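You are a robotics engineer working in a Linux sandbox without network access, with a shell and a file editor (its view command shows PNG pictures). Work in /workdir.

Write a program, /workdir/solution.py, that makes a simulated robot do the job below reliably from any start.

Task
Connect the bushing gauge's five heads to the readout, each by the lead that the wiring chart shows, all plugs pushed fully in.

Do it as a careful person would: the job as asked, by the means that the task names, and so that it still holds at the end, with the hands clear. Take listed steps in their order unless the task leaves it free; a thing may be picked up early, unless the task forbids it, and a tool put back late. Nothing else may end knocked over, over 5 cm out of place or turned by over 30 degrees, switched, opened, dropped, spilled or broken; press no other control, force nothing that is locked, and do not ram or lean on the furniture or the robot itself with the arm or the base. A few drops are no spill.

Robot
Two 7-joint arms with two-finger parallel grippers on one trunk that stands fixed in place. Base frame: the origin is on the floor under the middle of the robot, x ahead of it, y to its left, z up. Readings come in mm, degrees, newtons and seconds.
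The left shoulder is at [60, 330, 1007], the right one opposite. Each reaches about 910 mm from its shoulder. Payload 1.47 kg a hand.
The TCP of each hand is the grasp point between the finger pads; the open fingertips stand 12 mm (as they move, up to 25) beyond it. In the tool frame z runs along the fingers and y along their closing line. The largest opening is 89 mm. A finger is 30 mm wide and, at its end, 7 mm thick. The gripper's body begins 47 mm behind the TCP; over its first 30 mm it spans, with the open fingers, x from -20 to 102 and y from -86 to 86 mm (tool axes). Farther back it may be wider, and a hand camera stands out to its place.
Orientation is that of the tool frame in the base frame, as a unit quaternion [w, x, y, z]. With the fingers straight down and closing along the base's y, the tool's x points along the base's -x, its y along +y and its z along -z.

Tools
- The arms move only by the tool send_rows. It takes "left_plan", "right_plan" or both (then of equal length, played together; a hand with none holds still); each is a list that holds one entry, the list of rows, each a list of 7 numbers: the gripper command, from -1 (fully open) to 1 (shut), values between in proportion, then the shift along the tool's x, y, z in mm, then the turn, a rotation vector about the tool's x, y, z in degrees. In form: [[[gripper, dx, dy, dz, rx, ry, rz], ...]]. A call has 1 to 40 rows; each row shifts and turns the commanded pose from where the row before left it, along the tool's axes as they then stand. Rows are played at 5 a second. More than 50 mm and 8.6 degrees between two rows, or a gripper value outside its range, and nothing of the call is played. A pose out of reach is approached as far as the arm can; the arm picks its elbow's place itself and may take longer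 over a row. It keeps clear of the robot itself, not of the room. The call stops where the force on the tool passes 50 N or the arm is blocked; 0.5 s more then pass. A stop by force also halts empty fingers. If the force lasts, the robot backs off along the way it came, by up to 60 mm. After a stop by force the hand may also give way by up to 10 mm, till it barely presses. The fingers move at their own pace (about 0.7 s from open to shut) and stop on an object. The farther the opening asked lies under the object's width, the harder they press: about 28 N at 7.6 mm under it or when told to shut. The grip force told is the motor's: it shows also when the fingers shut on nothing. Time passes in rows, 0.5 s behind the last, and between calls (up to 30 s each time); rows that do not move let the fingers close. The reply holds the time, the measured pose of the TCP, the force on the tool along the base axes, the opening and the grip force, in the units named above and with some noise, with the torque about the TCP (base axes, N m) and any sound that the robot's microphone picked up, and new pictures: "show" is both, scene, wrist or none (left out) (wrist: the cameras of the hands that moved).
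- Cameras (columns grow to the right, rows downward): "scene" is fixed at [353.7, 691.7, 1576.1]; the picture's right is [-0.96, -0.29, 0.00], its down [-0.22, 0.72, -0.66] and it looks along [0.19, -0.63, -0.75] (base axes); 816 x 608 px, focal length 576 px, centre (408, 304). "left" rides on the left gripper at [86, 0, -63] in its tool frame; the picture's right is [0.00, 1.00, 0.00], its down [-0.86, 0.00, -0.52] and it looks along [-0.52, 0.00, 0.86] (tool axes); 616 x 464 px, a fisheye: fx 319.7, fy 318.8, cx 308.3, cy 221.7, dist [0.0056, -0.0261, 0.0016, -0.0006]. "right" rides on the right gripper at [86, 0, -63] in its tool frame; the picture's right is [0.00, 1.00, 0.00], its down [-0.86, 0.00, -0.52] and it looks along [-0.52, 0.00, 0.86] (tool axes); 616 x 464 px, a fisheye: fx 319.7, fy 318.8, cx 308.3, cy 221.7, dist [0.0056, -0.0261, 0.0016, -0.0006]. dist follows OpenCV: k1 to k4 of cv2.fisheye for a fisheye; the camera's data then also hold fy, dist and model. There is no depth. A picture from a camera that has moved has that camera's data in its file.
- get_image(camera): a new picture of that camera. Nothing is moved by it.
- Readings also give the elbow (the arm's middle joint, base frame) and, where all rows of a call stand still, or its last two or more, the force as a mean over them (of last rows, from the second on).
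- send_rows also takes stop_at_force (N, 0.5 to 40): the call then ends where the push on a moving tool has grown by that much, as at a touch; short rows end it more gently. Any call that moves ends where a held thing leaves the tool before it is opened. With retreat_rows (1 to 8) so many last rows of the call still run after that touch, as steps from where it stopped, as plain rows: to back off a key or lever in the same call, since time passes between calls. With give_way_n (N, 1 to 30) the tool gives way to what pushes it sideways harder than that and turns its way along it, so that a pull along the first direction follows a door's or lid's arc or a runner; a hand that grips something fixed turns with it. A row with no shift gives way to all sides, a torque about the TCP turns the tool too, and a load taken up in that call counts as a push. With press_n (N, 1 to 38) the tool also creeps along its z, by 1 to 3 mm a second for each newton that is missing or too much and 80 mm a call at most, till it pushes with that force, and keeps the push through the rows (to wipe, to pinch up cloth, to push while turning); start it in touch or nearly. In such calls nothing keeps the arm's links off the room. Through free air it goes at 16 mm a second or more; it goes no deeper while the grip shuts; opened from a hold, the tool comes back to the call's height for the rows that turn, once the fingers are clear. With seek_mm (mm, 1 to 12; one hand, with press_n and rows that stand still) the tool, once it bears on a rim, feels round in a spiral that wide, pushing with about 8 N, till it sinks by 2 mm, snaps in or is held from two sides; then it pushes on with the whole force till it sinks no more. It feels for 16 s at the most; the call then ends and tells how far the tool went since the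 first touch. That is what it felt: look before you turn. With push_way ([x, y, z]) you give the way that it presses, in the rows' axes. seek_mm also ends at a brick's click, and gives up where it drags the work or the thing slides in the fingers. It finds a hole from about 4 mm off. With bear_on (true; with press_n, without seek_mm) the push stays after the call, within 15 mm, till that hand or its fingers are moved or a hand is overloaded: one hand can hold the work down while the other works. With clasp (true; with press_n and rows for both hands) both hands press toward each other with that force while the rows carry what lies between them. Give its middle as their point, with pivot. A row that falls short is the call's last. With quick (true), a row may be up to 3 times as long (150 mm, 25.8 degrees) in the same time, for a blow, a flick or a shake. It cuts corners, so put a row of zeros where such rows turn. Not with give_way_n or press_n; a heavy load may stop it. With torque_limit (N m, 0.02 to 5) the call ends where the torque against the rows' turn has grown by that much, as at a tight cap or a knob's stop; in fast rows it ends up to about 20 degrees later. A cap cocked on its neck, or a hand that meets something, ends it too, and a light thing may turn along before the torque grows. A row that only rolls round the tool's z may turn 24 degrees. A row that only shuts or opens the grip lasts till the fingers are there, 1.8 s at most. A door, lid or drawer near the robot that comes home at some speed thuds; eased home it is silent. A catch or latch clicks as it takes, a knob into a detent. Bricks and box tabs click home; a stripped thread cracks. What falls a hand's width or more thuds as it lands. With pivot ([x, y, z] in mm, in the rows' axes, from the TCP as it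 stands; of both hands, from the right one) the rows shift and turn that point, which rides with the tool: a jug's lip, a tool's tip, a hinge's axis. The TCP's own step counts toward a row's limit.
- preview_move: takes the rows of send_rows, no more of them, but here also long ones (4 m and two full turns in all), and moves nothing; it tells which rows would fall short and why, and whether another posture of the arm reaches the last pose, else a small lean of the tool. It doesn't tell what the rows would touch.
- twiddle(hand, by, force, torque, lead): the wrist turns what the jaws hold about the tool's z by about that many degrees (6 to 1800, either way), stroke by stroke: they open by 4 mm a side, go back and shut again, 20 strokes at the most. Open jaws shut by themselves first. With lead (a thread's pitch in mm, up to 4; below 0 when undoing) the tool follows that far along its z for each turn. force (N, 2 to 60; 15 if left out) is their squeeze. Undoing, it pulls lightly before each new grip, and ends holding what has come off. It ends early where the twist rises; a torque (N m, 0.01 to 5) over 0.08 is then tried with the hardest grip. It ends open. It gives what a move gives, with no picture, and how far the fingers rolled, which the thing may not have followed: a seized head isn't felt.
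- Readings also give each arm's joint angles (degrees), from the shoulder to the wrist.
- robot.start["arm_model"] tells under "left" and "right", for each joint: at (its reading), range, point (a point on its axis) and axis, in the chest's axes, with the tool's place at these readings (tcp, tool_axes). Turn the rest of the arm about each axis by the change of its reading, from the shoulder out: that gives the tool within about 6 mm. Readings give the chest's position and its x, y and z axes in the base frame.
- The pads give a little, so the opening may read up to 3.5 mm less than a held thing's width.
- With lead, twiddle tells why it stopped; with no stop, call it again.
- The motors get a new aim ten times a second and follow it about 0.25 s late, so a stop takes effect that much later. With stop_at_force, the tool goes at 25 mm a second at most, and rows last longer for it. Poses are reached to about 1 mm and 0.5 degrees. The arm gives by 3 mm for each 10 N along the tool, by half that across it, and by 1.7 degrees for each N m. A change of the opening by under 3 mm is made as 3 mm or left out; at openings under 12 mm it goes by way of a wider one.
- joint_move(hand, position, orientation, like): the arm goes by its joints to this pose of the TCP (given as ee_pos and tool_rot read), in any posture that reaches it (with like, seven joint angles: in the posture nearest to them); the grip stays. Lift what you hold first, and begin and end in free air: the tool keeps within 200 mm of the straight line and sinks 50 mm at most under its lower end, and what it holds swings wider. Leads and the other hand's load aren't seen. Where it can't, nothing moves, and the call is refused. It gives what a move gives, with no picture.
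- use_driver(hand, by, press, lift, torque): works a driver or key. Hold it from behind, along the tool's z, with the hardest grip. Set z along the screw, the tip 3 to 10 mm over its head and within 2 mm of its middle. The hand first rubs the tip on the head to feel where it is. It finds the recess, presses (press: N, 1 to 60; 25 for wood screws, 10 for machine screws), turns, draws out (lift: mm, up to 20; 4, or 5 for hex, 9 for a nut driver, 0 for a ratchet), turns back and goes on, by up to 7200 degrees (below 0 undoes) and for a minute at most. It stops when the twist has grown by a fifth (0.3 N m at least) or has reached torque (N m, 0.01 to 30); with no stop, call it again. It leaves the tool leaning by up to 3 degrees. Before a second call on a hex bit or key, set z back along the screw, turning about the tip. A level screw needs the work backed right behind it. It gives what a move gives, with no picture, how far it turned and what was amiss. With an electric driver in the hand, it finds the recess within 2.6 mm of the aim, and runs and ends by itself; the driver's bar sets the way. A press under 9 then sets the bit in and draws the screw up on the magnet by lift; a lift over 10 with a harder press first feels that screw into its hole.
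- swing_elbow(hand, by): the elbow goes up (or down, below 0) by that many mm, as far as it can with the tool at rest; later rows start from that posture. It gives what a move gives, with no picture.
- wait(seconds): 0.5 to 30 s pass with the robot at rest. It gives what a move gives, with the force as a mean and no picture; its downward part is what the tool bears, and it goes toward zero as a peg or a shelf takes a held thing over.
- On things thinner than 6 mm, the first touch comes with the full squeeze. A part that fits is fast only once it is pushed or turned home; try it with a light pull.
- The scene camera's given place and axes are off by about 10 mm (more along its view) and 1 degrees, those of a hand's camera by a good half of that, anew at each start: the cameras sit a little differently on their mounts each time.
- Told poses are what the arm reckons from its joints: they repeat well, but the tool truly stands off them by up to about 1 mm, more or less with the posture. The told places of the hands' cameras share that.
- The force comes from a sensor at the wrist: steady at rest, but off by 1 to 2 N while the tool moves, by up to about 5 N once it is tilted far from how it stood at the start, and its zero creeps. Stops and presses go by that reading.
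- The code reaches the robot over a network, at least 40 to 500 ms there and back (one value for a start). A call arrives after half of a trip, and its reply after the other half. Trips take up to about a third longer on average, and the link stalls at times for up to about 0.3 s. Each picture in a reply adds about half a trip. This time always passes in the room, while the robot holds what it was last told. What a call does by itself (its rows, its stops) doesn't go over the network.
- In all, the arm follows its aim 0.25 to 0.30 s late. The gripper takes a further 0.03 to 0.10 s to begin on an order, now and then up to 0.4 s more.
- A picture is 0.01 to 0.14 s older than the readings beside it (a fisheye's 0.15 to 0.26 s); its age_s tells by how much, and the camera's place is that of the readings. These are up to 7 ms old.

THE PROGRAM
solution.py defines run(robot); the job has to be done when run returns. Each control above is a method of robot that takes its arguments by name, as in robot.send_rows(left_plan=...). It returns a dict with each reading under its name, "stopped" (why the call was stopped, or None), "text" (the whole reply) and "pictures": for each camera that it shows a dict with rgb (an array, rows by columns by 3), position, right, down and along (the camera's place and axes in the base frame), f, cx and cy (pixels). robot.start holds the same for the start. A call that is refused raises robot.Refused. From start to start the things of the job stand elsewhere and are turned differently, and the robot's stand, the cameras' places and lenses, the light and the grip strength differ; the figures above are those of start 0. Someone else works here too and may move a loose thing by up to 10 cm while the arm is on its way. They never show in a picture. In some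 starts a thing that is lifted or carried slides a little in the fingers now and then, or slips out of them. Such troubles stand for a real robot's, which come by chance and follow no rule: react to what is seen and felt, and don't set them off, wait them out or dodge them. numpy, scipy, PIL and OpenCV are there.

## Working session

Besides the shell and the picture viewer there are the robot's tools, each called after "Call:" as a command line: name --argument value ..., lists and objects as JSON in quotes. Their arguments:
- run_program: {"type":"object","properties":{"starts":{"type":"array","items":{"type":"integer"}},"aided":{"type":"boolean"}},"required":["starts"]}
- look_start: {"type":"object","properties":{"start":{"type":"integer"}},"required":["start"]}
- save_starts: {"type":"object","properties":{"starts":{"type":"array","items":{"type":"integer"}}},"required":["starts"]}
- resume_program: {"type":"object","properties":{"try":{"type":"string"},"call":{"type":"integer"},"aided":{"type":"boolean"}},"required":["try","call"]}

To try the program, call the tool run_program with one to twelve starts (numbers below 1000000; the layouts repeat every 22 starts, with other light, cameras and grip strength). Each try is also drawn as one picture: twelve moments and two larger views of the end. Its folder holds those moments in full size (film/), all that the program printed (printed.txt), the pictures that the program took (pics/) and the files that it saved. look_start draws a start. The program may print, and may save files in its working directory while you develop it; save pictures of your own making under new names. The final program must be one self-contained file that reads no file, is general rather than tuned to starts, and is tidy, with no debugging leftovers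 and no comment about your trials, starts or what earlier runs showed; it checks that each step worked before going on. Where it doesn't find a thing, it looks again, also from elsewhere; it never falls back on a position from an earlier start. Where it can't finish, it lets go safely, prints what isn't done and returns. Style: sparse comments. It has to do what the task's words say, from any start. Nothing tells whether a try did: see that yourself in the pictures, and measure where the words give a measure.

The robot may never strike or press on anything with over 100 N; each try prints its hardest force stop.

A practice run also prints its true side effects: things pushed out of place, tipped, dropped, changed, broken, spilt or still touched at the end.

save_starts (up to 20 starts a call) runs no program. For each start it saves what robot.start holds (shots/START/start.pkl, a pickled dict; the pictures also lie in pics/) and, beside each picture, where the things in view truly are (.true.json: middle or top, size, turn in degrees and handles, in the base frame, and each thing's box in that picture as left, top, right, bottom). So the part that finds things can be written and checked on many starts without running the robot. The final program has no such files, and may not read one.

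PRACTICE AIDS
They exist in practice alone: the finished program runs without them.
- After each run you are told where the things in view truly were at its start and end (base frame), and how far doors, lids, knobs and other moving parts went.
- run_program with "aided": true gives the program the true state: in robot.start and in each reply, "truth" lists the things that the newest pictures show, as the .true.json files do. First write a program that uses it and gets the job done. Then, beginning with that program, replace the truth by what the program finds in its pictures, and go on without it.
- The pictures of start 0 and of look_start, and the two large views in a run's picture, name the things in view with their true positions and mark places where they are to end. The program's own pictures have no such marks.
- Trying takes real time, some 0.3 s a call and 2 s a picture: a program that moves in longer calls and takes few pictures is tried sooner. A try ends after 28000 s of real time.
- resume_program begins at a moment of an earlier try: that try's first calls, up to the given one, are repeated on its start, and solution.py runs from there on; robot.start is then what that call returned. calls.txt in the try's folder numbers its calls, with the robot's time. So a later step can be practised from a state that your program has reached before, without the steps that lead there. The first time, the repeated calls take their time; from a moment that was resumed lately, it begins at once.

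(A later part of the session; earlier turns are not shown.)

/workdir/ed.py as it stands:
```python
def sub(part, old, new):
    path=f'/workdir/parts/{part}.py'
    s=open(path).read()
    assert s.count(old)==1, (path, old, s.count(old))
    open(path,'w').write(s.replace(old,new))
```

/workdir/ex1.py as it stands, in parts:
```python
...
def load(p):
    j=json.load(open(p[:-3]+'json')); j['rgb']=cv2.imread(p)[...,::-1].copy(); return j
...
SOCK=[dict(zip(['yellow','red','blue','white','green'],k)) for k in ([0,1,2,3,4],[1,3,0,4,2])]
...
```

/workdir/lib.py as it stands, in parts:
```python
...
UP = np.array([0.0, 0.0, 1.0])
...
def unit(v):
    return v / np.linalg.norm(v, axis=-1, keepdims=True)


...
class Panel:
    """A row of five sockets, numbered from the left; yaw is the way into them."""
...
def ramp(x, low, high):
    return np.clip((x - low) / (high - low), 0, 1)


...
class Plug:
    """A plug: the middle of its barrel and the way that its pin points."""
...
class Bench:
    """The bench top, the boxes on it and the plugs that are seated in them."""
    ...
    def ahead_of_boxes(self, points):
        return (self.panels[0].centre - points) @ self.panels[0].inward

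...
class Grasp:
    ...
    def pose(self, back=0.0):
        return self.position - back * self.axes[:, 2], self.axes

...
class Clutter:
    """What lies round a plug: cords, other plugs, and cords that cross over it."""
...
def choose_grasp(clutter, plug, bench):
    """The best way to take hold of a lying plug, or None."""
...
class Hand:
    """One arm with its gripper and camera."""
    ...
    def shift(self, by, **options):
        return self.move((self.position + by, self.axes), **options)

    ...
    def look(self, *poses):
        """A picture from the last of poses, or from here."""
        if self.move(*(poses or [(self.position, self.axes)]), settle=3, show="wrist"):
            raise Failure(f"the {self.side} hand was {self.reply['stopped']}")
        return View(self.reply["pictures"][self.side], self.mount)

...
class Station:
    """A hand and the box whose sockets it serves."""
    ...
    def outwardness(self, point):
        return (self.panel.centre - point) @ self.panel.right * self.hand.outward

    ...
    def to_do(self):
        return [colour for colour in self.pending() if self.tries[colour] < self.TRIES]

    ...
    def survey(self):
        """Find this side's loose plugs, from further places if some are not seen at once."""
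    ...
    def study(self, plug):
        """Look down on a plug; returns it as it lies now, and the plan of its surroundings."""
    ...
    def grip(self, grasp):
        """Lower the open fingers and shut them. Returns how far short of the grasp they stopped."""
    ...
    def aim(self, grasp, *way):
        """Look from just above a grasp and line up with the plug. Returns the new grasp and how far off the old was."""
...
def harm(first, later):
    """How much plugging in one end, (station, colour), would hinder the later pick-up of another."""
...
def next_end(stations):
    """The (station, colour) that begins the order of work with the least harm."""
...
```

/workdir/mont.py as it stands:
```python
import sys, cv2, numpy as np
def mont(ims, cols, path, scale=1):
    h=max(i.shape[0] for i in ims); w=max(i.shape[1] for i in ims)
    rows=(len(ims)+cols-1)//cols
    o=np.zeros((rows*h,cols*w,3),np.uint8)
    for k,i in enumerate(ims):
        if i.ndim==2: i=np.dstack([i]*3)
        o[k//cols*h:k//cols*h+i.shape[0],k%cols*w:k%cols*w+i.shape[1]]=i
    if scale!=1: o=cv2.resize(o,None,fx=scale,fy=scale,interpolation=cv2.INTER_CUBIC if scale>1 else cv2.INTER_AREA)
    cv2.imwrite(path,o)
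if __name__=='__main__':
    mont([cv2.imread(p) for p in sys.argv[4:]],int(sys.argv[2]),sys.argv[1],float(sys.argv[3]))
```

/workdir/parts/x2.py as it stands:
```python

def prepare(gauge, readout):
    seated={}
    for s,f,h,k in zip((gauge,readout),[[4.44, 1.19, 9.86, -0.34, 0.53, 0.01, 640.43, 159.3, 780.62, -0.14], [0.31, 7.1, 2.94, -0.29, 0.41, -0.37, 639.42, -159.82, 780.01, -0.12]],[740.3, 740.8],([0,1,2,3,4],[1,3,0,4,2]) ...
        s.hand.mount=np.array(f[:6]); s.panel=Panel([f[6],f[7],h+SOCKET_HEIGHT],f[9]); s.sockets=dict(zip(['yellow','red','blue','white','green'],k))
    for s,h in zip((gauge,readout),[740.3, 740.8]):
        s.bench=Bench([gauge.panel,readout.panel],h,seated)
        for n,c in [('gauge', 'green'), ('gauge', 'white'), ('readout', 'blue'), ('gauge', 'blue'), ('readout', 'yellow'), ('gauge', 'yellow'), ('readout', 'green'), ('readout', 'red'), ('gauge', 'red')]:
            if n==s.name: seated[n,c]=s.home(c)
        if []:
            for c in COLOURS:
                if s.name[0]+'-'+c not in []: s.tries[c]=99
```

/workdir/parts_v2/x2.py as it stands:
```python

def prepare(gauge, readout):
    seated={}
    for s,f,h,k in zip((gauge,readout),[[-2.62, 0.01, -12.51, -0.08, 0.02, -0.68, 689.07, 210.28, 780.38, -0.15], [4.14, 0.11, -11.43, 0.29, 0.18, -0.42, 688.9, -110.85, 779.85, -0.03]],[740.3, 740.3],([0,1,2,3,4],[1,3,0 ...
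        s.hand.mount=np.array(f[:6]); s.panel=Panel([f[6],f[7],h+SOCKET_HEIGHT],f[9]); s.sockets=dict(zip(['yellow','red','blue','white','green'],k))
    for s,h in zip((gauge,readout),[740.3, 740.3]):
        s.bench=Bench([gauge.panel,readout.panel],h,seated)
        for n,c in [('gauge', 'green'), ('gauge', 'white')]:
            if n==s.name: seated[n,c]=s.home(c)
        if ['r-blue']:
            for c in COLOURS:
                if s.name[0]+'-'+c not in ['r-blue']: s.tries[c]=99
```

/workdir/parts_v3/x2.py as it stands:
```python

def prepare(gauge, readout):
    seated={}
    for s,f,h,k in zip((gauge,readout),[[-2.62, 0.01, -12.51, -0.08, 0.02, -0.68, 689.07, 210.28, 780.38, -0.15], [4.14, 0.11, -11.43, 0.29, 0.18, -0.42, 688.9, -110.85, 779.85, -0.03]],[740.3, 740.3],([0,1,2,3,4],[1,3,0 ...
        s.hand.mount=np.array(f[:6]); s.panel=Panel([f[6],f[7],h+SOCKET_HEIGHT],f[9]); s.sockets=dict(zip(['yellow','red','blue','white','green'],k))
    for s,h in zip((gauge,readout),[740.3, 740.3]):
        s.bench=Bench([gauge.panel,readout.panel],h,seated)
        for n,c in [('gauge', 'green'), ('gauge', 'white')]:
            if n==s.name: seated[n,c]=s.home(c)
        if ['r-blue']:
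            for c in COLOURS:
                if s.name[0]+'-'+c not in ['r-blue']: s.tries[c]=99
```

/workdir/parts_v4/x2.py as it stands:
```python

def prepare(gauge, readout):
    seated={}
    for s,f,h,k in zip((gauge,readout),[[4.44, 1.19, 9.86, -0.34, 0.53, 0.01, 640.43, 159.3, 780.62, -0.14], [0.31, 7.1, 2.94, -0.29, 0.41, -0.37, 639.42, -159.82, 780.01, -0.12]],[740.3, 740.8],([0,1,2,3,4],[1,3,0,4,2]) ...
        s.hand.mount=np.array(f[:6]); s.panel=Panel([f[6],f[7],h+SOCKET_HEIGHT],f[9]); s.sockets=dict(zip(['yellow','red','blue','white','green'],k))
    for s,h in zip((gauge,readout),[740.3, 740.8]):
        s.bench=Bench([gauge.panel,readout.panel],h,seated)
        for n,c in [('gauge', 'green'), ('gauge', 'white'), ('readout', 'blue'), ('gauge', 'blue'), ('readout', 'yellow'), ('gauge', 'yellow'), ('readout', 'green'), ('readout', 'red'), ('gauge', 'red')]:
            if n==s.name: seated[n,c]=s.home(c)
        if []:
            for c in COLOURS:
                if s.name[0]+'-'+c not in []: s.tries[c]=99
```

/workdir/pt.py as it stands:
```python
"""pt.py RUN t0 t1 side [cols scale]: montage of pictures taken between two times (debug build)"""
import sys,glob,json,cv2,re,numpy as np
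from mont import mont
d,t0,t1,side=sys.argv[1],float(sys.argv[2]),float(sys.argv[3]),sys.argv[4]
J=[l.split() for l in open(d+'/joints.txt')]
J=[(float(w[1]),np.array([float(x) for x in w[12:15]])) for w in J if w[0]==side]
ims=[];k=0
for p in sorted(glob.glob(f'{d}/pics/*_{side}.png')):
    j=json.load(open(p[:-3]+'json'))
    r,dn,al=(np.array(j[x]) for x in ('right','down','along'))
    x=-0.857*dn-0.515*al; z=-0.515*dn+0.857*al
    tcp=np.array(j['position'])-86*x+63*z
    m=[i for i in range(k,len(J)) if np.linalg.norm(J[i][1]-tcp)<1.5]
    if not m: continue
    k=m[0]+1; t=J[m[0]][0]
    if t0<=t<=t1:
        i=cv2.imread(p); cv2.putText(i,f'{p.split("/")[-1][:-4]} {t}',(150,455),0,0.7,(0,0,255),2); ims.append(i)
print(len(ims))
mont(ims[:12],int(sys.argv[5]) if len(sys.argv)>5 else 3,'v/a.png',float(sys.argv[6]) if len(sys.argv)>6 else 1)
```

View /workdir/v/a.png

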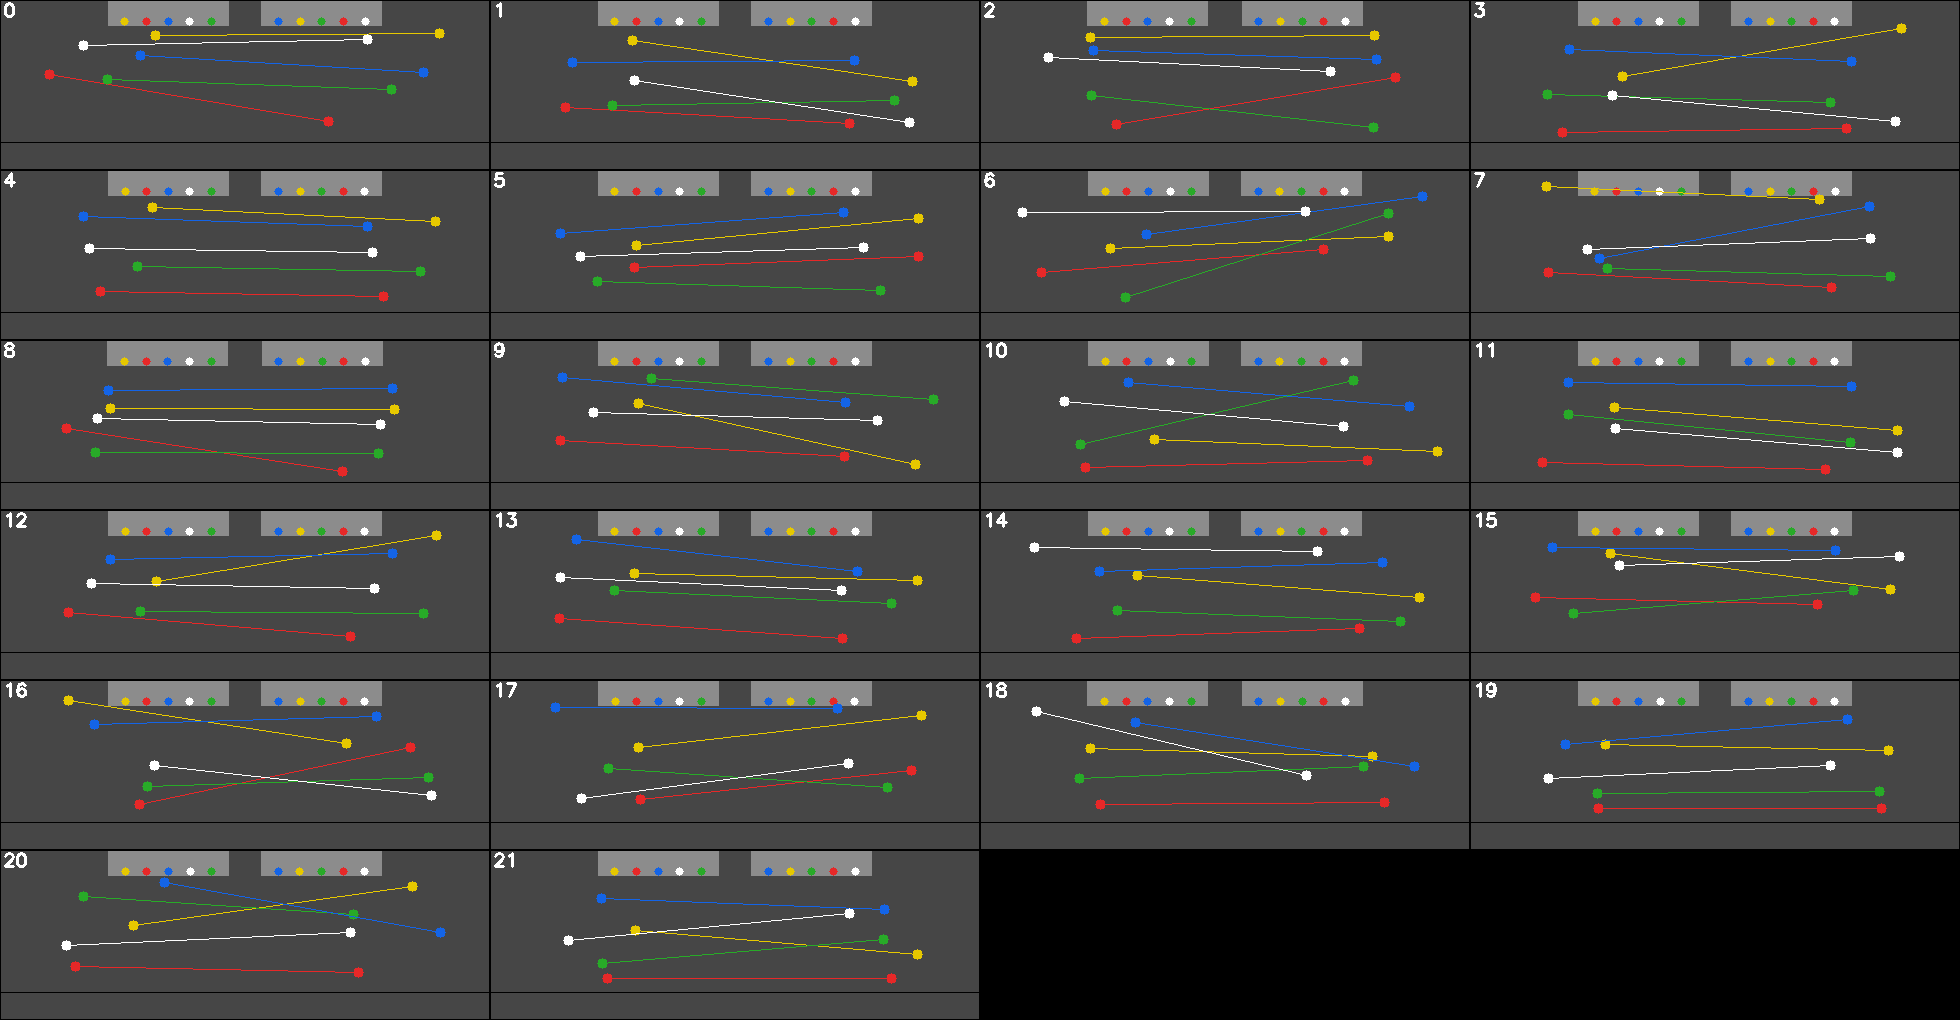

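```bash
cd /workdir && cat > ex4.py <<'EOF'
import pickle,numpy as np,collections
rows=pickle.load(open('rows.pkl','rb'))
T=collections.defaultdict(list)
for r in rows:
    ev=(r['mv']>12, r['c1'][0]-r['c0'][0]>25 or r['c1'][1]-r['c0'][1]>60)
    if r['F'][0]!=r['e'][0]: key=('other side','inner' if r['ep'][0]>-320-60 else 'outer')
    else: key=('inward of start' if r['ep'][0]<r['fp'][0]+20 else 'outward','nearer' if r['ep'][1]<r['fp'][1]+30 else 'farther','beside' if r['ep'][0]-r['fh']<45 else '-', 'o<110' if r['ep'][0]<110 else 'o>110')
    T[key].append(ev)
for k in sorted(T): print(k,len(T[k]),np.sum(T[k],0))
EOF
python ex4.py; sed -n 555,580p runs/033_start10/log.txt | cut -c1-230;  sed -n 648,670p runs/033_start10/log.txt | cut -c1-230; python pt.py runs/033_start10 746 870 right 4 0.8
```

```text
('inward of start', 'farther', '-', 'o<110') 60 [0 0]
('inward of start', 'farther', '-', 'o>110') 51 [3 0]
('inward of start', 'farther', 'beside', 'o<110') 4 [0 0]
('inward of start', 'nearer', '-', 'o<110') 56 [4 3]
('inward of start', 'nearer', '-', 'o>110') 35 [0 0]
('inward of start', 'nearer', 'beside', 'o<110') 6 [0 2]
('other side', 'inner') 39 [0 4]
('other side', 'outer') 126 [2 0]
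('outward', 'farther', '-', 'o<110') 3 [0 0]
('outward', 'farther', '-', 'o>110') 69 [0 0]
('outward', 'farther', 'beside', 'o<110') 2 [1 0]
('outward', 'nearer', '-', 'o<110') 5 [0 0]
('outward', 'nearer', '-', 'o>110') 78 [1 0]
== readout white 746.3 try 4 missing set()
      mv r 749.8 [ 516.9 -210.3  888.8] [-0.4  0.4 -0.3] [ 0.5 -0.2  0. ] 17.6 -52.0  
      white [([503.9, -162.0], np.float64(109.2), 0.14, 0.0), ([503.6, -161.6], np.float64(-77.8), 0.05, 0.49)]
      white [([503.9, -162.0], np.float64(109.2), 0.14, 0.0), ([503.6, -161.6], np.float64(-77.8), 0.05, 0.49)]
   grasp [ 503.6 -161.6  746.8] 282 cost 2.8 off -8.0 lean 0.0 22.0 4.6
      mv r 752.2 [ 501.9 -153.8  809.9] [0.  0.2 0.6] [ 0.4 -0.4  0. ] 21.6 -40.7  
    close (array([0.5, 0.4]), np.float64(-0.4), 0.05)
      mv r 753.4 [ 502.3 -154.   791.9] [-0.3  0.4 -0.4] [ 0.7 -0.3  0.1] 21.6 -38.8  
      mv r 754.9 [ 502.3 -154.   775.9] [ 0.7 -0.3  0.8] [ 0.5 -0.1  0.1] 21.6 -38.1  
      mv r 757.8 [ 502.3 -154.   769.9] [0.5 0.6 0.2] [ 0.8 -0.4  1.7] 21.6 -38.0 stopped in row 10 (right hand): the force on the tool changed by as much as was asked; the 
      mv r 758.5 [ 502.8 -153.4  770.6] [ 0.   0.  -0.2] [ 0.9 -0.2  1. ] 21.6 -38.0  
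      grip 759.7 0 12.8 28.0 [ 1.2 -0.6  2.5]
    grip short 0.2 12.8 [ 1.2 -0.6  2.5]
   regrip at [ 459.9 -171.   746.8] 282
      mv r 762.0 [ 458.2 -162.9  779.4] [32.3  6.5 10.1] [ 1.1 -0.3 -0.2] 12.8 -38.5 stopped in row 4 (right hand): the force on the tool changed by as much as was asked; the  
   FAILED the right hand was stopped in row 4 (right hand): the force on the tool changed by as much as was asked; the commanded pose now lies on the row's line, as far along as the tool got
      mv r 763.8 [ 502.3 -153.7  779.4] [ 0.1  0.4 -0.4] [ 0.3 -0.3 -0.3] 12.8 -38.8  
      mv r 766.8 [ 502.4 -153.3  765. ] [ 0.1 -0.3  7.7] [ 0.5 -0.4  1.1] 12.8 -38.5 stopped in row 12 (right hand): the force on the tool changed by as much as was asked; the 
      mv r 767.6 [ 502.5 -153.6  773.3] [ 0.   0.  -0.4] [ 0.6 -0.2  0.7] 12.8 -38.5  
      grip 768.8 22.0 21.6 0.0 [ 0.5 -0.3  0.3]
      mv r 770.4 [ 502.5 -153.8  822.9] [-0.3  0.1 -0.1] [ 0.5 -0.1 -0.2] 21.6 -41.5  
      mv r 772.0 [ 502.2 -153.7  960. ] [-0.1  0.7  0. ] [ 0.6 -0.1  0. ] 21.6 -47.4  
      jm 774.6 [ 655.  -224.1  943.1] None [ -27.    37.8   52.2   82.7  -30.1   74.2 -142.2] [ 261.9 -386.  1218.8]
      mv r 776.0 [ 655.  -224.1  943.1] [-0.1 -0.1  0. ] [ 0.3  0.  -0.1] 21.6 -142.4  
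    inspect yellow (array([0.2, 0.1]), 0.07)
    inspect red (array([0.1, 0.7]), 0.09)
== readout white 853.5 try 7 missing set()
      mv r 857.0 [ 500.7 -192.6  888.8] [ 0.5 -0.2  0.2] [ 0.6  0.  -0.3] 18.0 -44.4  
      white [([492.3, -143.6], np.float64(97.3), 0.19, 0.0), ([492.2, -143.3], np.float64(-82.7), 0.1, 0.44)]
      white [([492.3, -143.6], np.float64(97.3), 0.19, 0.0), ([492.2, -143.3], np.float64(-82.7), 0.1, 0.44)]
   grasp [ 492.2 -143.3  746.8] 277 cost 2.7 off -8.0 lean 0.0 22.0 4.6
      mv r 859.5 [ 491.2 -135.3  809.9] [-0.   0.3 -0.3] [ 0.5 -0.2 -0.3] 22.1 -33.6  
    close (array([1.1, 0.5]), np.float64(-0.5), 0.11)
      mv r 860.7 [ 491.8 -135.8  791.9] [-0.   0.4 -0.7] [ 0.9 -0.1 -0.3] 22.1 -32.3  
      mv r 862.3 [ 491.8 -135.8  775.9] [ 0.3 -0.4  1. ] [0.7 0.  0.1] 22.1 -31.7  
      mv r 864.7 [ 491.8 -135.8  769.9] [ 1.1 -0.3  2.5] [ 0.3 -0.1  1.4] 22.1 -30.8 stopped in row 9 (right hand): the force on the tool changed by as much as was asked; the  
      mv r 865.5 [ 492.9 -136.1  772.9] [-0.9 -0.3 -0.4] [ 1.1 -0.1  0.7] 22.1 -30.8  
      grip 866.7 0 12.4 27.8 [0.3 0.2 2.3]
    grip short 2.5 12.4 [0.3 0.2 2.3]
   regrip at [ 438.8 -155.3  746.8] 277
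      mv r 869.8 [ 437.8 -147.6  781.4] [22.8  3.6 10.8] [ 2.3 -0.9 -0.4] 12.4 -30.2 stopped in row 6 (right hand): the force on the tool changed by as much as was asked; the  
   FAILED the right hand was stopped in row 6 (right hand): the force on the tool changed by as much as was asked; the commanded pose now lies on the row's line, as far along as the tool got
      mv r 871.8 [ 491.8 -136.   781.4] [-0.9  1.  -0.7] [ 0.4 -0.3 -0.2] 12.4 -32.4  
      mv r 874.8 [ 490.9 -135.   766.7] [1.  0.4 7.1] [ 0.8 -0.1  0. ] 12.4 -32.0 stopped in row 12 (right hand): the force on the tool changed by as much as was asked; the 
      mv r 875.6 [ 491.9 -134.6  774.4] [-1.1  0.   0.6] [ 0.7 -0.1 -0.4] 12.4 -32.0  
      grip 876.9 22.0 22.1 0.1 [ 0.8 -0.2  0. ]
      mv r 878.5 [ 491.  -134.8  825. ] [ 0.4 -0.8 -0.4] [ 0.5 -0.2 -0.3] 22.1 -35.4  
      mv r 880.0 [ 491.4 -135.6  960. ] [ 0.2 -0.1 -0.1] [ 0.5 -0.3 -0.2] 22.1 -41.4  
      jm 882.8 [ 654.7 -224.4  943. ] None [ -26.9   37.8   52.1   82.7  -30.1   74.2 -142.5] [ 262.1 -386.1 1218.8]
13
```

View /workdir/v/a.png

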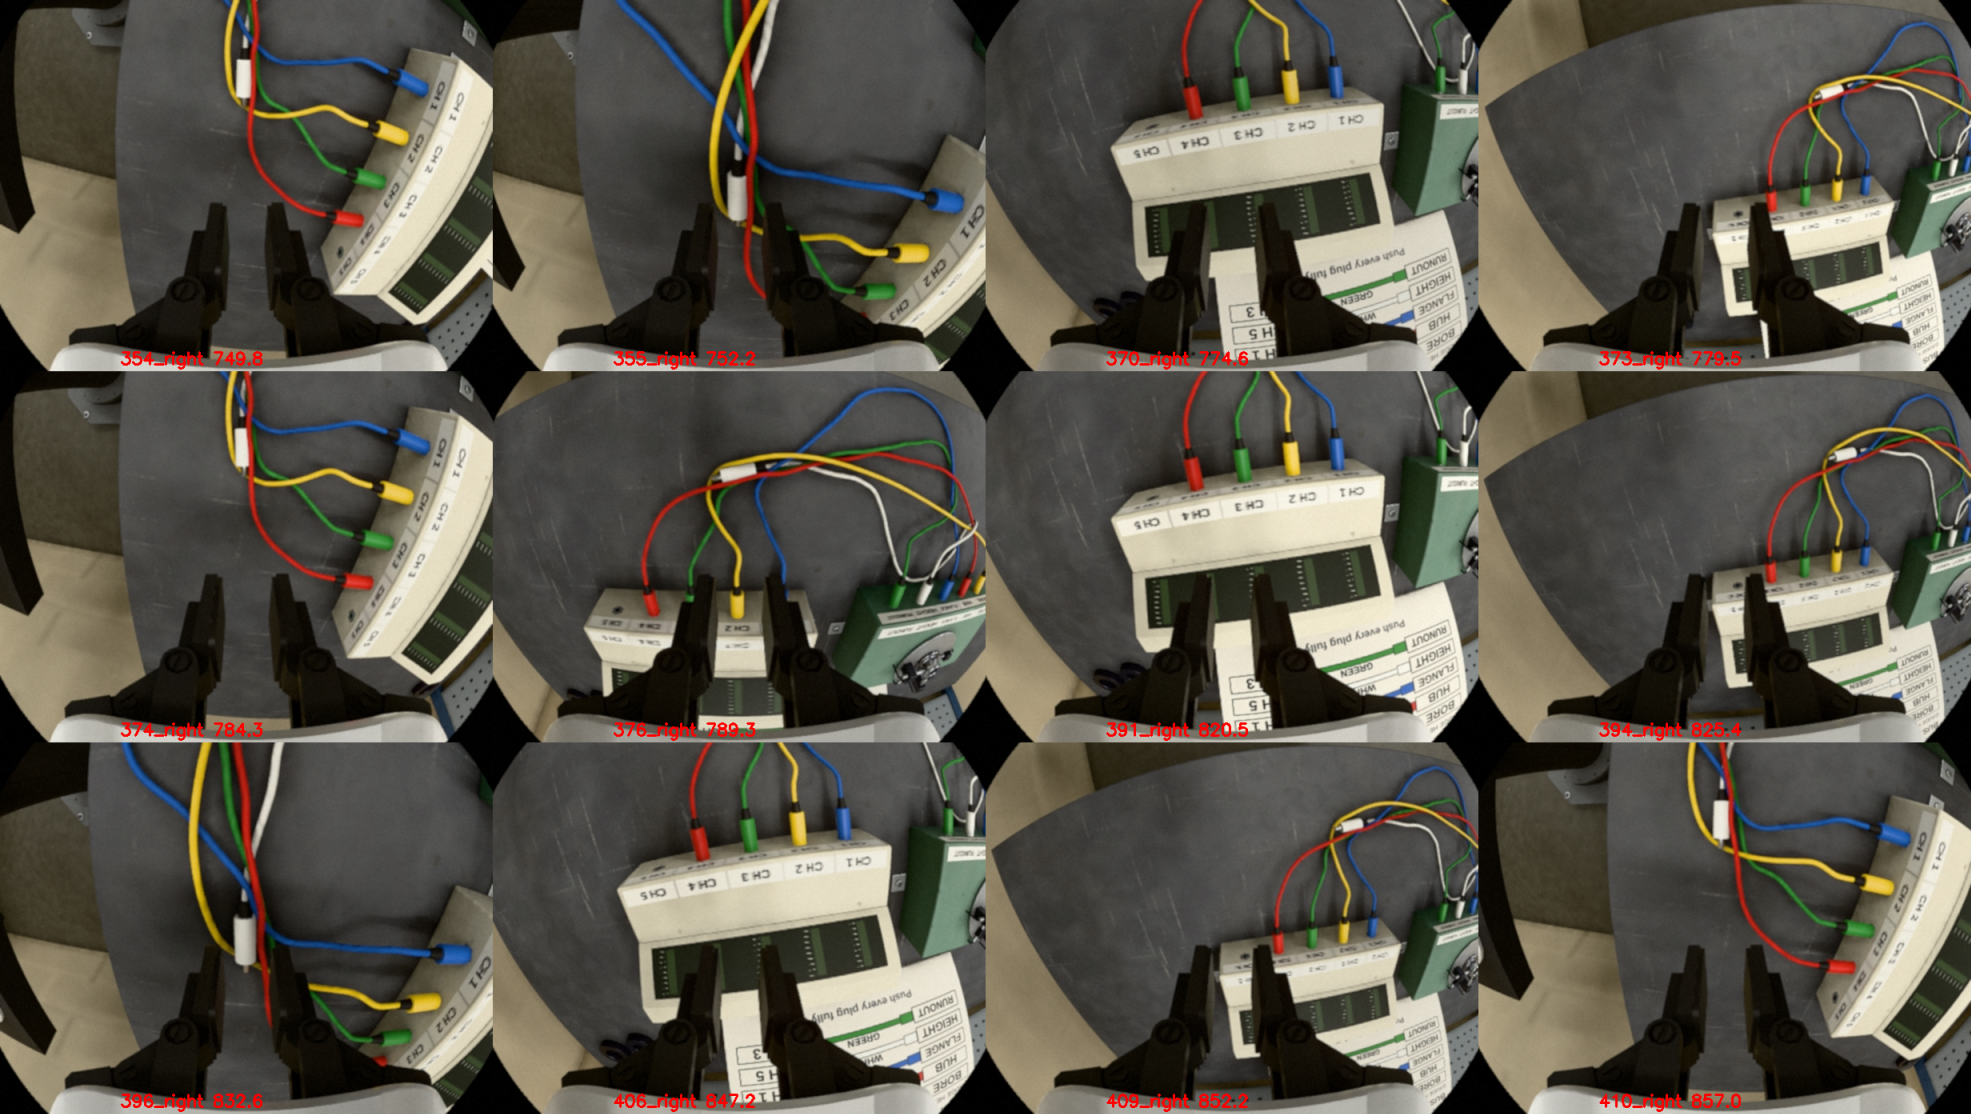

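```bash
cd /workdir && grep -n "stop_at_force\|stopped in row" runs/033_start1/log.txt | grep -B1 -A0 "FAILED" | cut -c1-200; grep -n -B8 "FAILED" runs/033_start1/log.txt | cut -c1-210; python res.py runs/033_start10 746.3 r-white; cat >> parts/x2.py <<'EOF'

def run(robot):
    stations = [Station(Hand(robot, "left"), "gauge"), Station(Hand(robot, "right"), "readout")]
    prepare(*stations)
    s=stations[1]; hand=s.hand
    s.survey()
    plug,plan=s.study(s.loose['white']); clutter=Clutter(plan,plug); grasp=choose_grasp(clutter,plug,s.bench)
    grasp,mm=s.aim(grasp,grasp.pose(100)); s.grip(grasp)
    hand.look()
    for k in range(4): hand.shift(5*UP,settle=3)
    hand.look()
    for k in range(9): hand.shift(np.array([-5,-1,0]),settle=3)
    hand.look()
    for k in range(6): hand.shift(10*UP,settle=3)
    hand.look()
EOF
python build.py p1 p2 p2b p3 p4 p5 p6 x2
```

```text
422:      mv l 552.4 [594.4 214.2 799.5] [-29.7  20.2  43.6] [ 0.   3.4 -1. ] 12.8 -117.8 stopped in row 12 (left hand): the force on the tool changed by as much as was asked; the  
423:   FAILED the left hand was stopped in row 12 (left hand): the force on the tool changed by as much as was asked; the commanded pose now lies on the row's line, as far along as the tool got
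415-      mv l 537.7 [497.3 326.2 770.1] [0.  0.1 0. ] [0.2 0.5 0.5] 22.0 -65.2  
416-    close (array([ 0.5, -1.2]), np.float64(-0.9), 0.4)
417-      mv l 539.0 [497.6 326.9 771. ] [0.5 0.2 0.3] [0.1 0.8 0.2] 22.0 -65.4  
418-      mv l 541.6 [497.6 326.9 761. ] [1. 0. 4.] [0.3 0.7 0.7] 22.0 -65.1 stopped in row 10 (left hand): the force on the tool changed by as much as was asked; the  
419-      mv l 542.4 [498.6 326.9 765.5] [ 0.   0.1 -0.4] [0.2 0.9 0.9] 22.0 -65.1  
420-      grip 543.7 0 12.8 28.3 [1.1 0.9 0.5]
421-    grip short 0.0 12.8 [1.1 0.9 0.5]
422-      mv l 552.4 [594.4 214.2 799.5] [-29.7  20.2  43.6] [ 0.   3.4 -1. ] 12.8 -117.8 stopped in row 12 (left hand): the force on the tool changed by as much as was asked; the  
423:   FAILED the left hand was stopped in row 12 (left hand): the force on the tool changed by as much as was asked; the commanded pose now lies on the row's line, as far along as the tool got
304 [('readout', 'green'), ('gauge', 'blue'), ('gauge', 'green'), ('gauge', 'red'), ('readout', 'blue'), ('readout', 'yellow'), ('gauge', 'yellow'), ('gauge', 'white'), ('readout', 'red')]
```

Call:
resume_program --try "033_start10" --call 304

```text
start 10: the program ran to its end; ended at 792 s after 30 calls; force stops 0; side effects: gw white lead b is still touched; gw red lead is still touched; picture: runs/034_start10/film.png
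truly, at the start (base frame, mm): yellow lead middle [472.0, -199.0, 743.0]; yellow plug middle [484.0, 96.0, 746.0], turned 175.0 degrees; yellow plug middle [461.0, -493.0, 746.0], turned 8.0 degrees; red lead middle [434.0, -53.0, 743.0]; red plug middle [426.0, 242.0, 746.0], turned 19.0 degrees; red plug middle [442.0, -348.0, 746.0], turned 5.0 degrees; blue lead middle [571.0, -141.0, 744.0]; blue plug middle [603.0, 152.0, 746.0], turned 175.0 degrees; blue plug middle [553.0, -435.0, 746.0], turned 3.0 degrees; white lead middle [542.0, -6.0, 743.0]; white plug middle [563.0, 286.0, 746.0], turned 175.0 degrees; white plug middle [512.0, -297.0, 746.0], turned -4.0 degrees; green lead middle [539.0, -33.0, 743.0]; green plug middle [474.0, 252.0, 746.0], turned -170.0 degrees; green plug middle [608.0, -317.0, 746.0], turned 19.0 degrees; master bushing middle [728.0, 110.0, 831.0], turned -90.0 degrees
truly, at the end (base frame, mm): yellow lead middle [520.0, -17.0, 777.0]; yellow plug middle [625.0, 199.0, 780.0], turned 92.0 degrees; yellow plug middle [625.0, -165.0, 780.0], turned -3.0 degrees; red lead middle [516.0, -65.0, 799.0]; red plug middle [625.0, 154.0, 780.0], turned 44.0 degrees; red plug middle [624.0, -252.0, 781.0], turned 64.0 degrees; blue lead middle [494.0, -21.0, 767.0]; blue plug middle [625.0, 110.0, 780.0], turned -85.0 degrees; blue plug middle [625.0, -121.0, 780.0], turned -92.0 degrees; white lead middle [542.0, 18.0, 762.0]; white plug middle [625.0, 65.0, 780.0], turned 93.0 degrees; white plug middle [459.0, -172.0, 826.0], turned -179.0 degrees; green lead middle [514.0, -42.0, 756.0]; green plug middle [624.0, 20.0, 779.0], turned -85.0 degrees; green plug middle [625.0, -210.0, 780.0], turned 94.0 degrees; master bushing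 middle [728.0, 110.0, 831.0], turned -90.0 degrees
```

```bash
cd /workdir && tail -34 runs/034_start10/log.txt | cut -c1-150; python - <<'EOF'
import glob,cv2
from mont import mont
P=sorted(glob.glob('runs/034_start10/pics/*_right.png'))[-4:]
mont([cv2.imread(p) for p in P],2,'v/a.png',1.3)
EOF
```

```text
      mv r 751.5 [ 516.8 -210.5  888.8] [-0.2  0.3 -0.2] [ 0.6 -0.2  0.1] 17.6 -52.3  
      white [([503.7, -162.0], np.float64(109.0), 0.15, 0.0), ([503.4, -161.8], np.float64(-77.8), 0.06, 0.45)]
      white [([503.7, -162.0], np.float64(109.0), 0.15, 0.0), ([503.4, -161.8], np.float64(-77.8), 0.06, 0.45)]
   grasp [ 503.4 -161.8  746.8] 282 cost 2.8 off -8.0 lean 0.0 22.0 4.6
      mv r 753.9 [ 501.7 -154.   809.9] [-0.1  0.6 -0.3] [ 0.5 -0.3 -0.2] 21.6 -40.1  
    close (array([0.6, 0.3]), np.float64(-0.5), 0.04)
      mv r 755.1 [ 502.2 -154.2  791.9] [0.5 0.2 0.2] [0.6 0.  0. ] 21.6 -38.8  
      mv r 756.7 [ 502.2 -154.2  775.9] [ 0.  -0.3  0.1] [ 0.6 -0.1  0.2] 21.6 -38.5  
      mv r 759.1 [ 502.2 -154.2  769.9] [0.2 0.2 0.6] [ 0.3 -0.1  2.5] 21.6 -37.7  
      grip 760.2 0 12.8 27.8 [ 1.9 -0.6  3.3]
    grip short 0.0 12.8 [ 1.9 -0.6  3.3]
      mv r 761.6 [ 502.5 -154.5  770.9] [0. 0. 0.] [ 1.7 -0.4  3.1] 12.8 -37.6  
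      mv r 763.0 [ 502.5 -154.5  775.9] [-0.1 -0.1 -1.5] [ 0.6 -0.3 -0.1] 12.8 -38.0  
      mv r 764.4 [ 502.4 -154.6  779.4] [-0.2 -0.1 -0.3] [ 0.8 -0.2  0. ] 12.8 -38.2  
      mv r 765.8 [ 502.2 -154.7  784.1] [-0.3 -0.2  0.1] [ 0.3 -0.1 -0.2] 12.8 -38.5  
      mv r 767.1 [ 501.9 -154.9  789.2] [0.1 0.5 0.1] [ 0.3  0.  -0.6] 12.8 -38.8  
      mv r 768.5 [ 502.  -154.4  789.3] [0. 0. 0.] [ 0.4  0.  -0.7] 12.8 -38.8  
      mv r 769.9 [ 497.  -155.4  789.3] [-0.3 -0.2 -0.3] [ 1.2  0.2 -0.3] 12.8 -38.4  
      mv r 771.3 [ 491.7 -156.6  789. ] [0.6 0.2 0.4] [ 2.8  0.5 -0.2] 12.8 -38.1  
      mv r 772.7 [ 487.3 -157.4  789.4] [-0.4  0.1 -0.2] [ 0.8 -0.3 -0.4] 12.8 -37.8  
      mv r 774.1 [ 481.9 -158.3  789.2] [ 0.5 -0.7 -0.1] [ 1.3 -0.4 -0.3] 12.8 -37.2  
      mv r 775.4 [ 477.4 -160.   789.1] [ 0.1  0.3 -0.1] [ 1.4 -0.3 -0.4] 12.8 -36.9  
      mv r 776.8 [ 472.5 -160.7  789. ] [ 0.  -0.9 -0.2] [ 2.8 -1.   0. ] 12.8 -36.6  
      mv r 778.2 [ 467.5 -162.6  788.8] [ 0.9 -0.2  0.9] [ 4.3 -1.5  0. ] 12.8 -36.3  
      mv r 779.5 [ 463.4 -163.8  789.7] [-1.6  1.2 -0.7] [ 2.  -0.4 -0.3] 12.8 -35.9  
      mv r 780.9 [ 456.8 -163.6  789. ] [ 0.6 -0.2 -0.1] [ 2.5 -0.5 -0.2] 12.8 -35.6  
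      mv r 782.3 [ 457.4 -163.8  788.9] [0. 0. 0.] [ 2.5 -0.5 -0.5] 12.8 -35.6  
      mv r 783.7 [ 457.4 -163.8  798.9] [ 0.1 -0.5  0.2] [ 2.  -0.3 -0.4] 12.8 -36.3  
      mv r 785.1 [ 457.5 -164.3  809.1] [ 0.  -0.1 -0.2] [ 1.7 -0.3 -0.6] 12.8 -37.1  
      mv r 786.5 [ 457.5 -164.4  818.9] [-0.4  0.9  0.1] [ 1.8 -0.5 -0.6] 12.8 -37.6  
      mv r 787.8 [ 457.1 -163.5  829. ] [-0.3 -0.9  0. ] [ 2.5 -1.1 -1. ] 12.8 -38.3  
      mv r 789.2 [ 456.8 -164.4  839. ] [0.4 0.1 0.3] [ 2.9 -0.9 -1.2] 12.8 -38.9  
      mv r 790.6 [ 457.2 -164.3  849.3] [ 0.1  0.  -0.2] [ 4.1 -1.4 -1.9] 12.8 -39.5  
      mv r 792.0 [ 457.3 -164.3  849.1] [-0.1  0.   0. ] [ 3.9 -1.5 -1.9] 12.8 -39.5  
```

View /workdir/v/a.png

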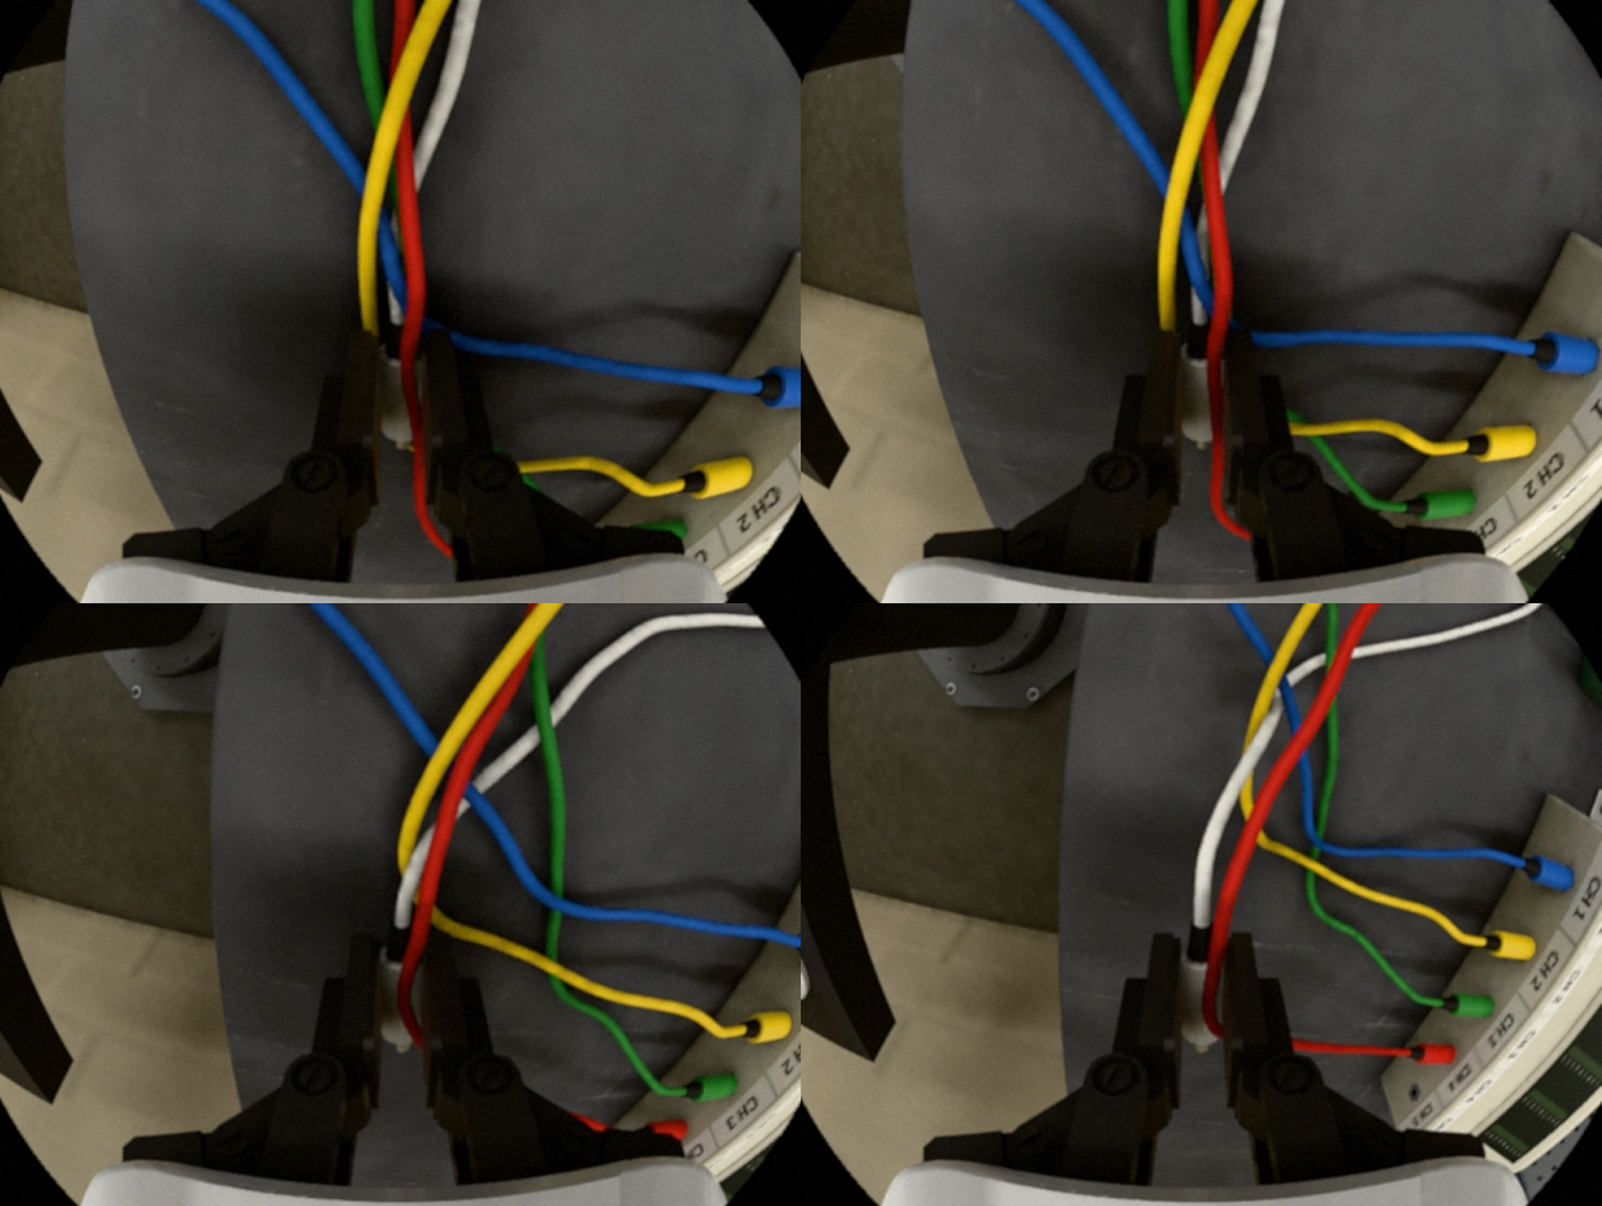

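```bash
cd /workdir && cp -r parts parts_v5 && python - <<'EOF'
from ed import sub
sub('p6','''    centre = later[0].loose[later[1]].centre
    ahead''','''    start, centre = (end[0].loose[end[1]].centre for end in (first, later))
    ahead''')
sub('p6','''    beside = station.outwardness(centre) - station.outwardness(home.centre)
    if ahead < 90 and abs(beside) < 50:
        return 8.0 if near_box else 2.0
    if later[0] is not station:
        return 0.0
    crosses = station.outwardness(home.centre) > station.outwardness(station.home(later[1]).centre)
    return 0.2 * crosses + 1.0 * (beside < 45) + 0.15 * (near_box or near_edge) + 2.0 * cramped
''','''    place, socket = station.outwardness(centre), station.outwardness(home.centre)
    exposed = ramp(later[0].outwardness(centre), 170, 70)
    if later[0] is not station:
        return 0.1 * exposed
    blocked = (ahead < 90 and abs(place - socket) < 50) * (8.0 if near_box else 1.0)
    crosses = socket > station.outwardness(station.home(later[1]).centre)
    # on its way to the socket a cord sweeps over what lies inward of it and nearer to the box
    swept = ramp(place - max(station.outwardness(start), socket + 25), 40, 0)
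    nearer = ramp(ahead - station.bench.ahead_of_boxes(start), 50, 10)
    covered = swept * (0.15 + nearer * (0.35 + exposed)) + 0.5 * (place < socket + 45)
    return blocked + covered + 0.1 * crosses + 0.15 * (near_box or near_edge) + 2.0 * cramped
''')
EOF
./mk; cat > ex5.py <<'EOF'
import pickle,numpy as np,lib,sys
from lib import *
from ex1 import SOCK
lib.dbg=lambda *a:None
LAY=pickle.load(open('lay.pkl','rb'))
class H: 
    def __init__(s,o): s.outward=o
for n in sorted(LAY):
    d,S,P=max(LAY[n],key=lambda x:len(x[1][0]['ends']))
    st=[Station(H(1),'gauge'),Station(H(-1),'readout')]; seated={}
    for k,s in enumerate(st): s.panel=Panel(*P[k]); s.sockets=SOCK[k]
    for k,s in enumerate(st):
        s.bench=Bench([x.panel for x in st],740,seated)
        s.loose={c:Plug(c,[*p,746.5],y) for (m,c),(p,y) in S[0]['ends'].items() if m==s.name[0]}
    out=[];tot=0
    while any(s.to_do() for s in st):
        s,c=next_end(st)
        hs=[(harm((s,c),(t,k)),t.name[0]+k[0]) for t in st for k in t.to_do() if (t,k)!=(s,c)]
        tot+=sum(h for h,_ in hs)
        out.append(s.name[0]+c[0]+''.join(f'[{w}{h:.1f}]' for h,w in hs if h>0.7))
        home=s.home(c); seated[s.name,c]=home
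        o=st[1-st.index(s)]
        if c in o.to_do():
            v=home.centre-75*home.axis-o.loose[c].centre; dr=np.linalg.norm(v)-550
            if dr>0: o.loose[c].centre=o.loose[c].centre+unit(v*[0.5,1,0])*dr
    print(n,round(tot,1),' '.join(out))
EOF
python ex5.py
```

```text
0 13.8 rw[gw1.8][rr0.9] rr[gr1.0] gw[gy3.6][gb1.2] ry gy[gb2.0][gg0.7] gb gg rg gr rb
1 4.6 rb rr rg ry gy[gw0.8][gg0.8] rw gw gg gb gr
2 8.3 gb[gy3.0] ry gy[gr0.9][gg0.8] gr gw rw rb rg gg rr
3 6.2 ry gy[gw1.1] rg rb rr rw gw gb gr gg
4 6.0 rb ry gy[gg0.8] gg gb gw rw[rr0.8] rr gr rg
5 4.8 rb ry gy[gr0.9][gg0.7] rw rg rr gr gw gg gb
6 6.5 gb[rb1.3] gg gw rw[rr0.8] gy rg rb gr rr ry
7 3.7 gg[gb0.8] ry gb rr gw rb rw gy gr rg
8 5.0 rr rb rw[rg0.8] gb ry rg gy gw gg gr
9 4.0 gg rb rr rw ry gy[gw1.0] gw gb gr rg
10 7.1 gb rg rw rr gw rb ry gy[gr0.8] gg gr
11 5.6 rr[gr0.9] rb rg ry gy[gw1.0] gw gb gg gr rw
12 4.6 rr gb[gy0.8] rb ry gy[gg0.8] gg gw rw gr rg
13 7.8 rb rw[gw1.0][rr0.9] rr ry gy[gw1.4][gg1.1] gg gb gw rg gr
14 8.6 gw rw[rr0.9] rr rb ry gy[gb2.8][gg0.8] gg gb gr rg
15 5.2 rb rr rg rw ry gy[gw1.6] gw gg gb gr
16 4.4 gw gg gr rb ry gb gy rr rg rw
17 5.7 rb ry gy[gr0.9][gg0.9] gr gg gw rw rg gb rr
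18 6.0 gb gr gw rw[rg1.2] rg ry gy gg rr rb
19 7.3 gy[gr0.9][gg0.9][ry0.9] gg[gr0.9] gr[rr0.7] gb rb gw rw ry rg rr
20 6.3 gb gg ry rg gy gw rw[rr0.9] rr[gr0.8] gr rb
21 8.1 rw[gw0.8] gb rb rg ry gy[gr0.9][gg0.7] gw gg[gr0.8] gr rr
```

```bash
cd /workdir && python check.py runs/033_start1 runs/033_start67 | cut -c1-260; python pt.py runs/033_start1 505 640 left 4 0.8
```

```text
##### runs/033_start1
r-blue 91.7 (565,-150,267) ft6.1 i:b1.1
r-yellow 146.5 (521,-270,262) ft7.5 i:y-0.1 i:b0.1
r-green 202.3 (481,-233,265) ft7.6 i:y-0. i:b0.1 i:g-0.
g-yellow 256.2 (604,328,97) c1.9 o-8.0 l-17.5 r0.0 regrip ft7.5 i:y-0.2
g-green 324.9 (466,345,92) c2.3 o-8.0 l0.0 r4.6 regrip ft6.9 i:y-0.1 i:g0.1
r-red 395.6 (434,-138,267) c2.1 o-8.0 l0.0 r4.6 regrip ft6.0 i:y-0.1 i:r-0.1 i:b0.1 i:g-0.
r-white 463.7 (432,-263,264) ft8.0 i:y-0.2 i:r-0.2 i:b-0.1 i:w0.1 i:g-0.1
g-white 515.5 (518,310,69) c2.1 o-8.0 l0.0 r4.6 regrip [FAILED the left hand was stopped in row 12 (left hand): the force on the tool changed by as much as was asked;] i:y-0.7 i:g0.7
g-white 574.9 (498,333,68) ft7.4 i:y-1.2 i:w0.4 i:g0.3
g-blue 626.3 (558,487,98) ft7.7 i:y-1.3 i:b0. i:w0.5 i:g0.3
g-red 680.8 (437,361,64) ft7.7 i:y-1.3 i:r-0.1 i:b0. i:w0.4 i:g0.3 i:y-1.2 i:r-0.1 i:b0.1 i:w0.6 i:g0.3 i:y0.5 i:r0.5 i:b0.8 i:w0.8 i:g0.6
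##### runs/033_start67
r-blue 95.6 (567,-148,267) ft10.8 i:b-0.4
r-yellow 149.1 (522,-268,262) ft9.3 i:y-0.3 i:b-0.4
g-yellow 204.0 (609,331,98) c2.4 o-8.0 l-20.0 r0.0 regrip ft7.1 i:y-0.1
g-green 276.1 (472,354,87) c2.3 o-8.0 l0.0 r4.6 regrip ft9.9 i:y-0.6 i:g-0.4
r-green 348.5 (482,-220,267) ft11.0 i:y0. i:b0.1 i:g0.3
r-red 405.4 (436,-136,267) c2.1 o-8.0 l0.0 r4.6 regrip ft9.6 i:y-0.1 i:r-0.2 i:b-0.3 i:g-0.
r-white 474.9 (436,-260,264) ft9.4 i:y-0.2 i:r-0.2 i:b-0.2 i:w0.1 i:g-0.1
g-white 527.2 (524,313,81) c28.5 o-12 l0.0 r0.0 [tug white [524. 313. 747.] [499. 154. 747.] 84 [18.  0.  0.] [ -6. -53.  -0.]] short0.1/w3.4 i:y-0.5 i:g-0.1
g-white 571.3 (519,262,91) c27.0 o19 l0.0 r4.6 [tug white [519. 262. 747.] [520. 197. 747.] 84 [-4. -0. -0.] [ -5. -50.  -0.]] short-0.1/w3.0 i:y-0.3 i:g-0.3
g-white 615.1 (520,214,84) ft9.2 i:y-0.1 i:w0.4 i:g-0.
g-blue 663.8 (562,493,96) ft7.7 i:y-0.2 i:b-0.2 i:w0.3 i:g-0.3
g-red 719.0 (448,371,64) ft9.8 i:y-0.1 i:r0. i:b0.1 i:w0.6 i:g0. i:y-0.1 i:r-0.1 i:b0. i:w0.4 i:g-0.1 i:y-0.1 i:r-0.1 i:b-0.3 i:w0.2 i:g-0.1
13
```

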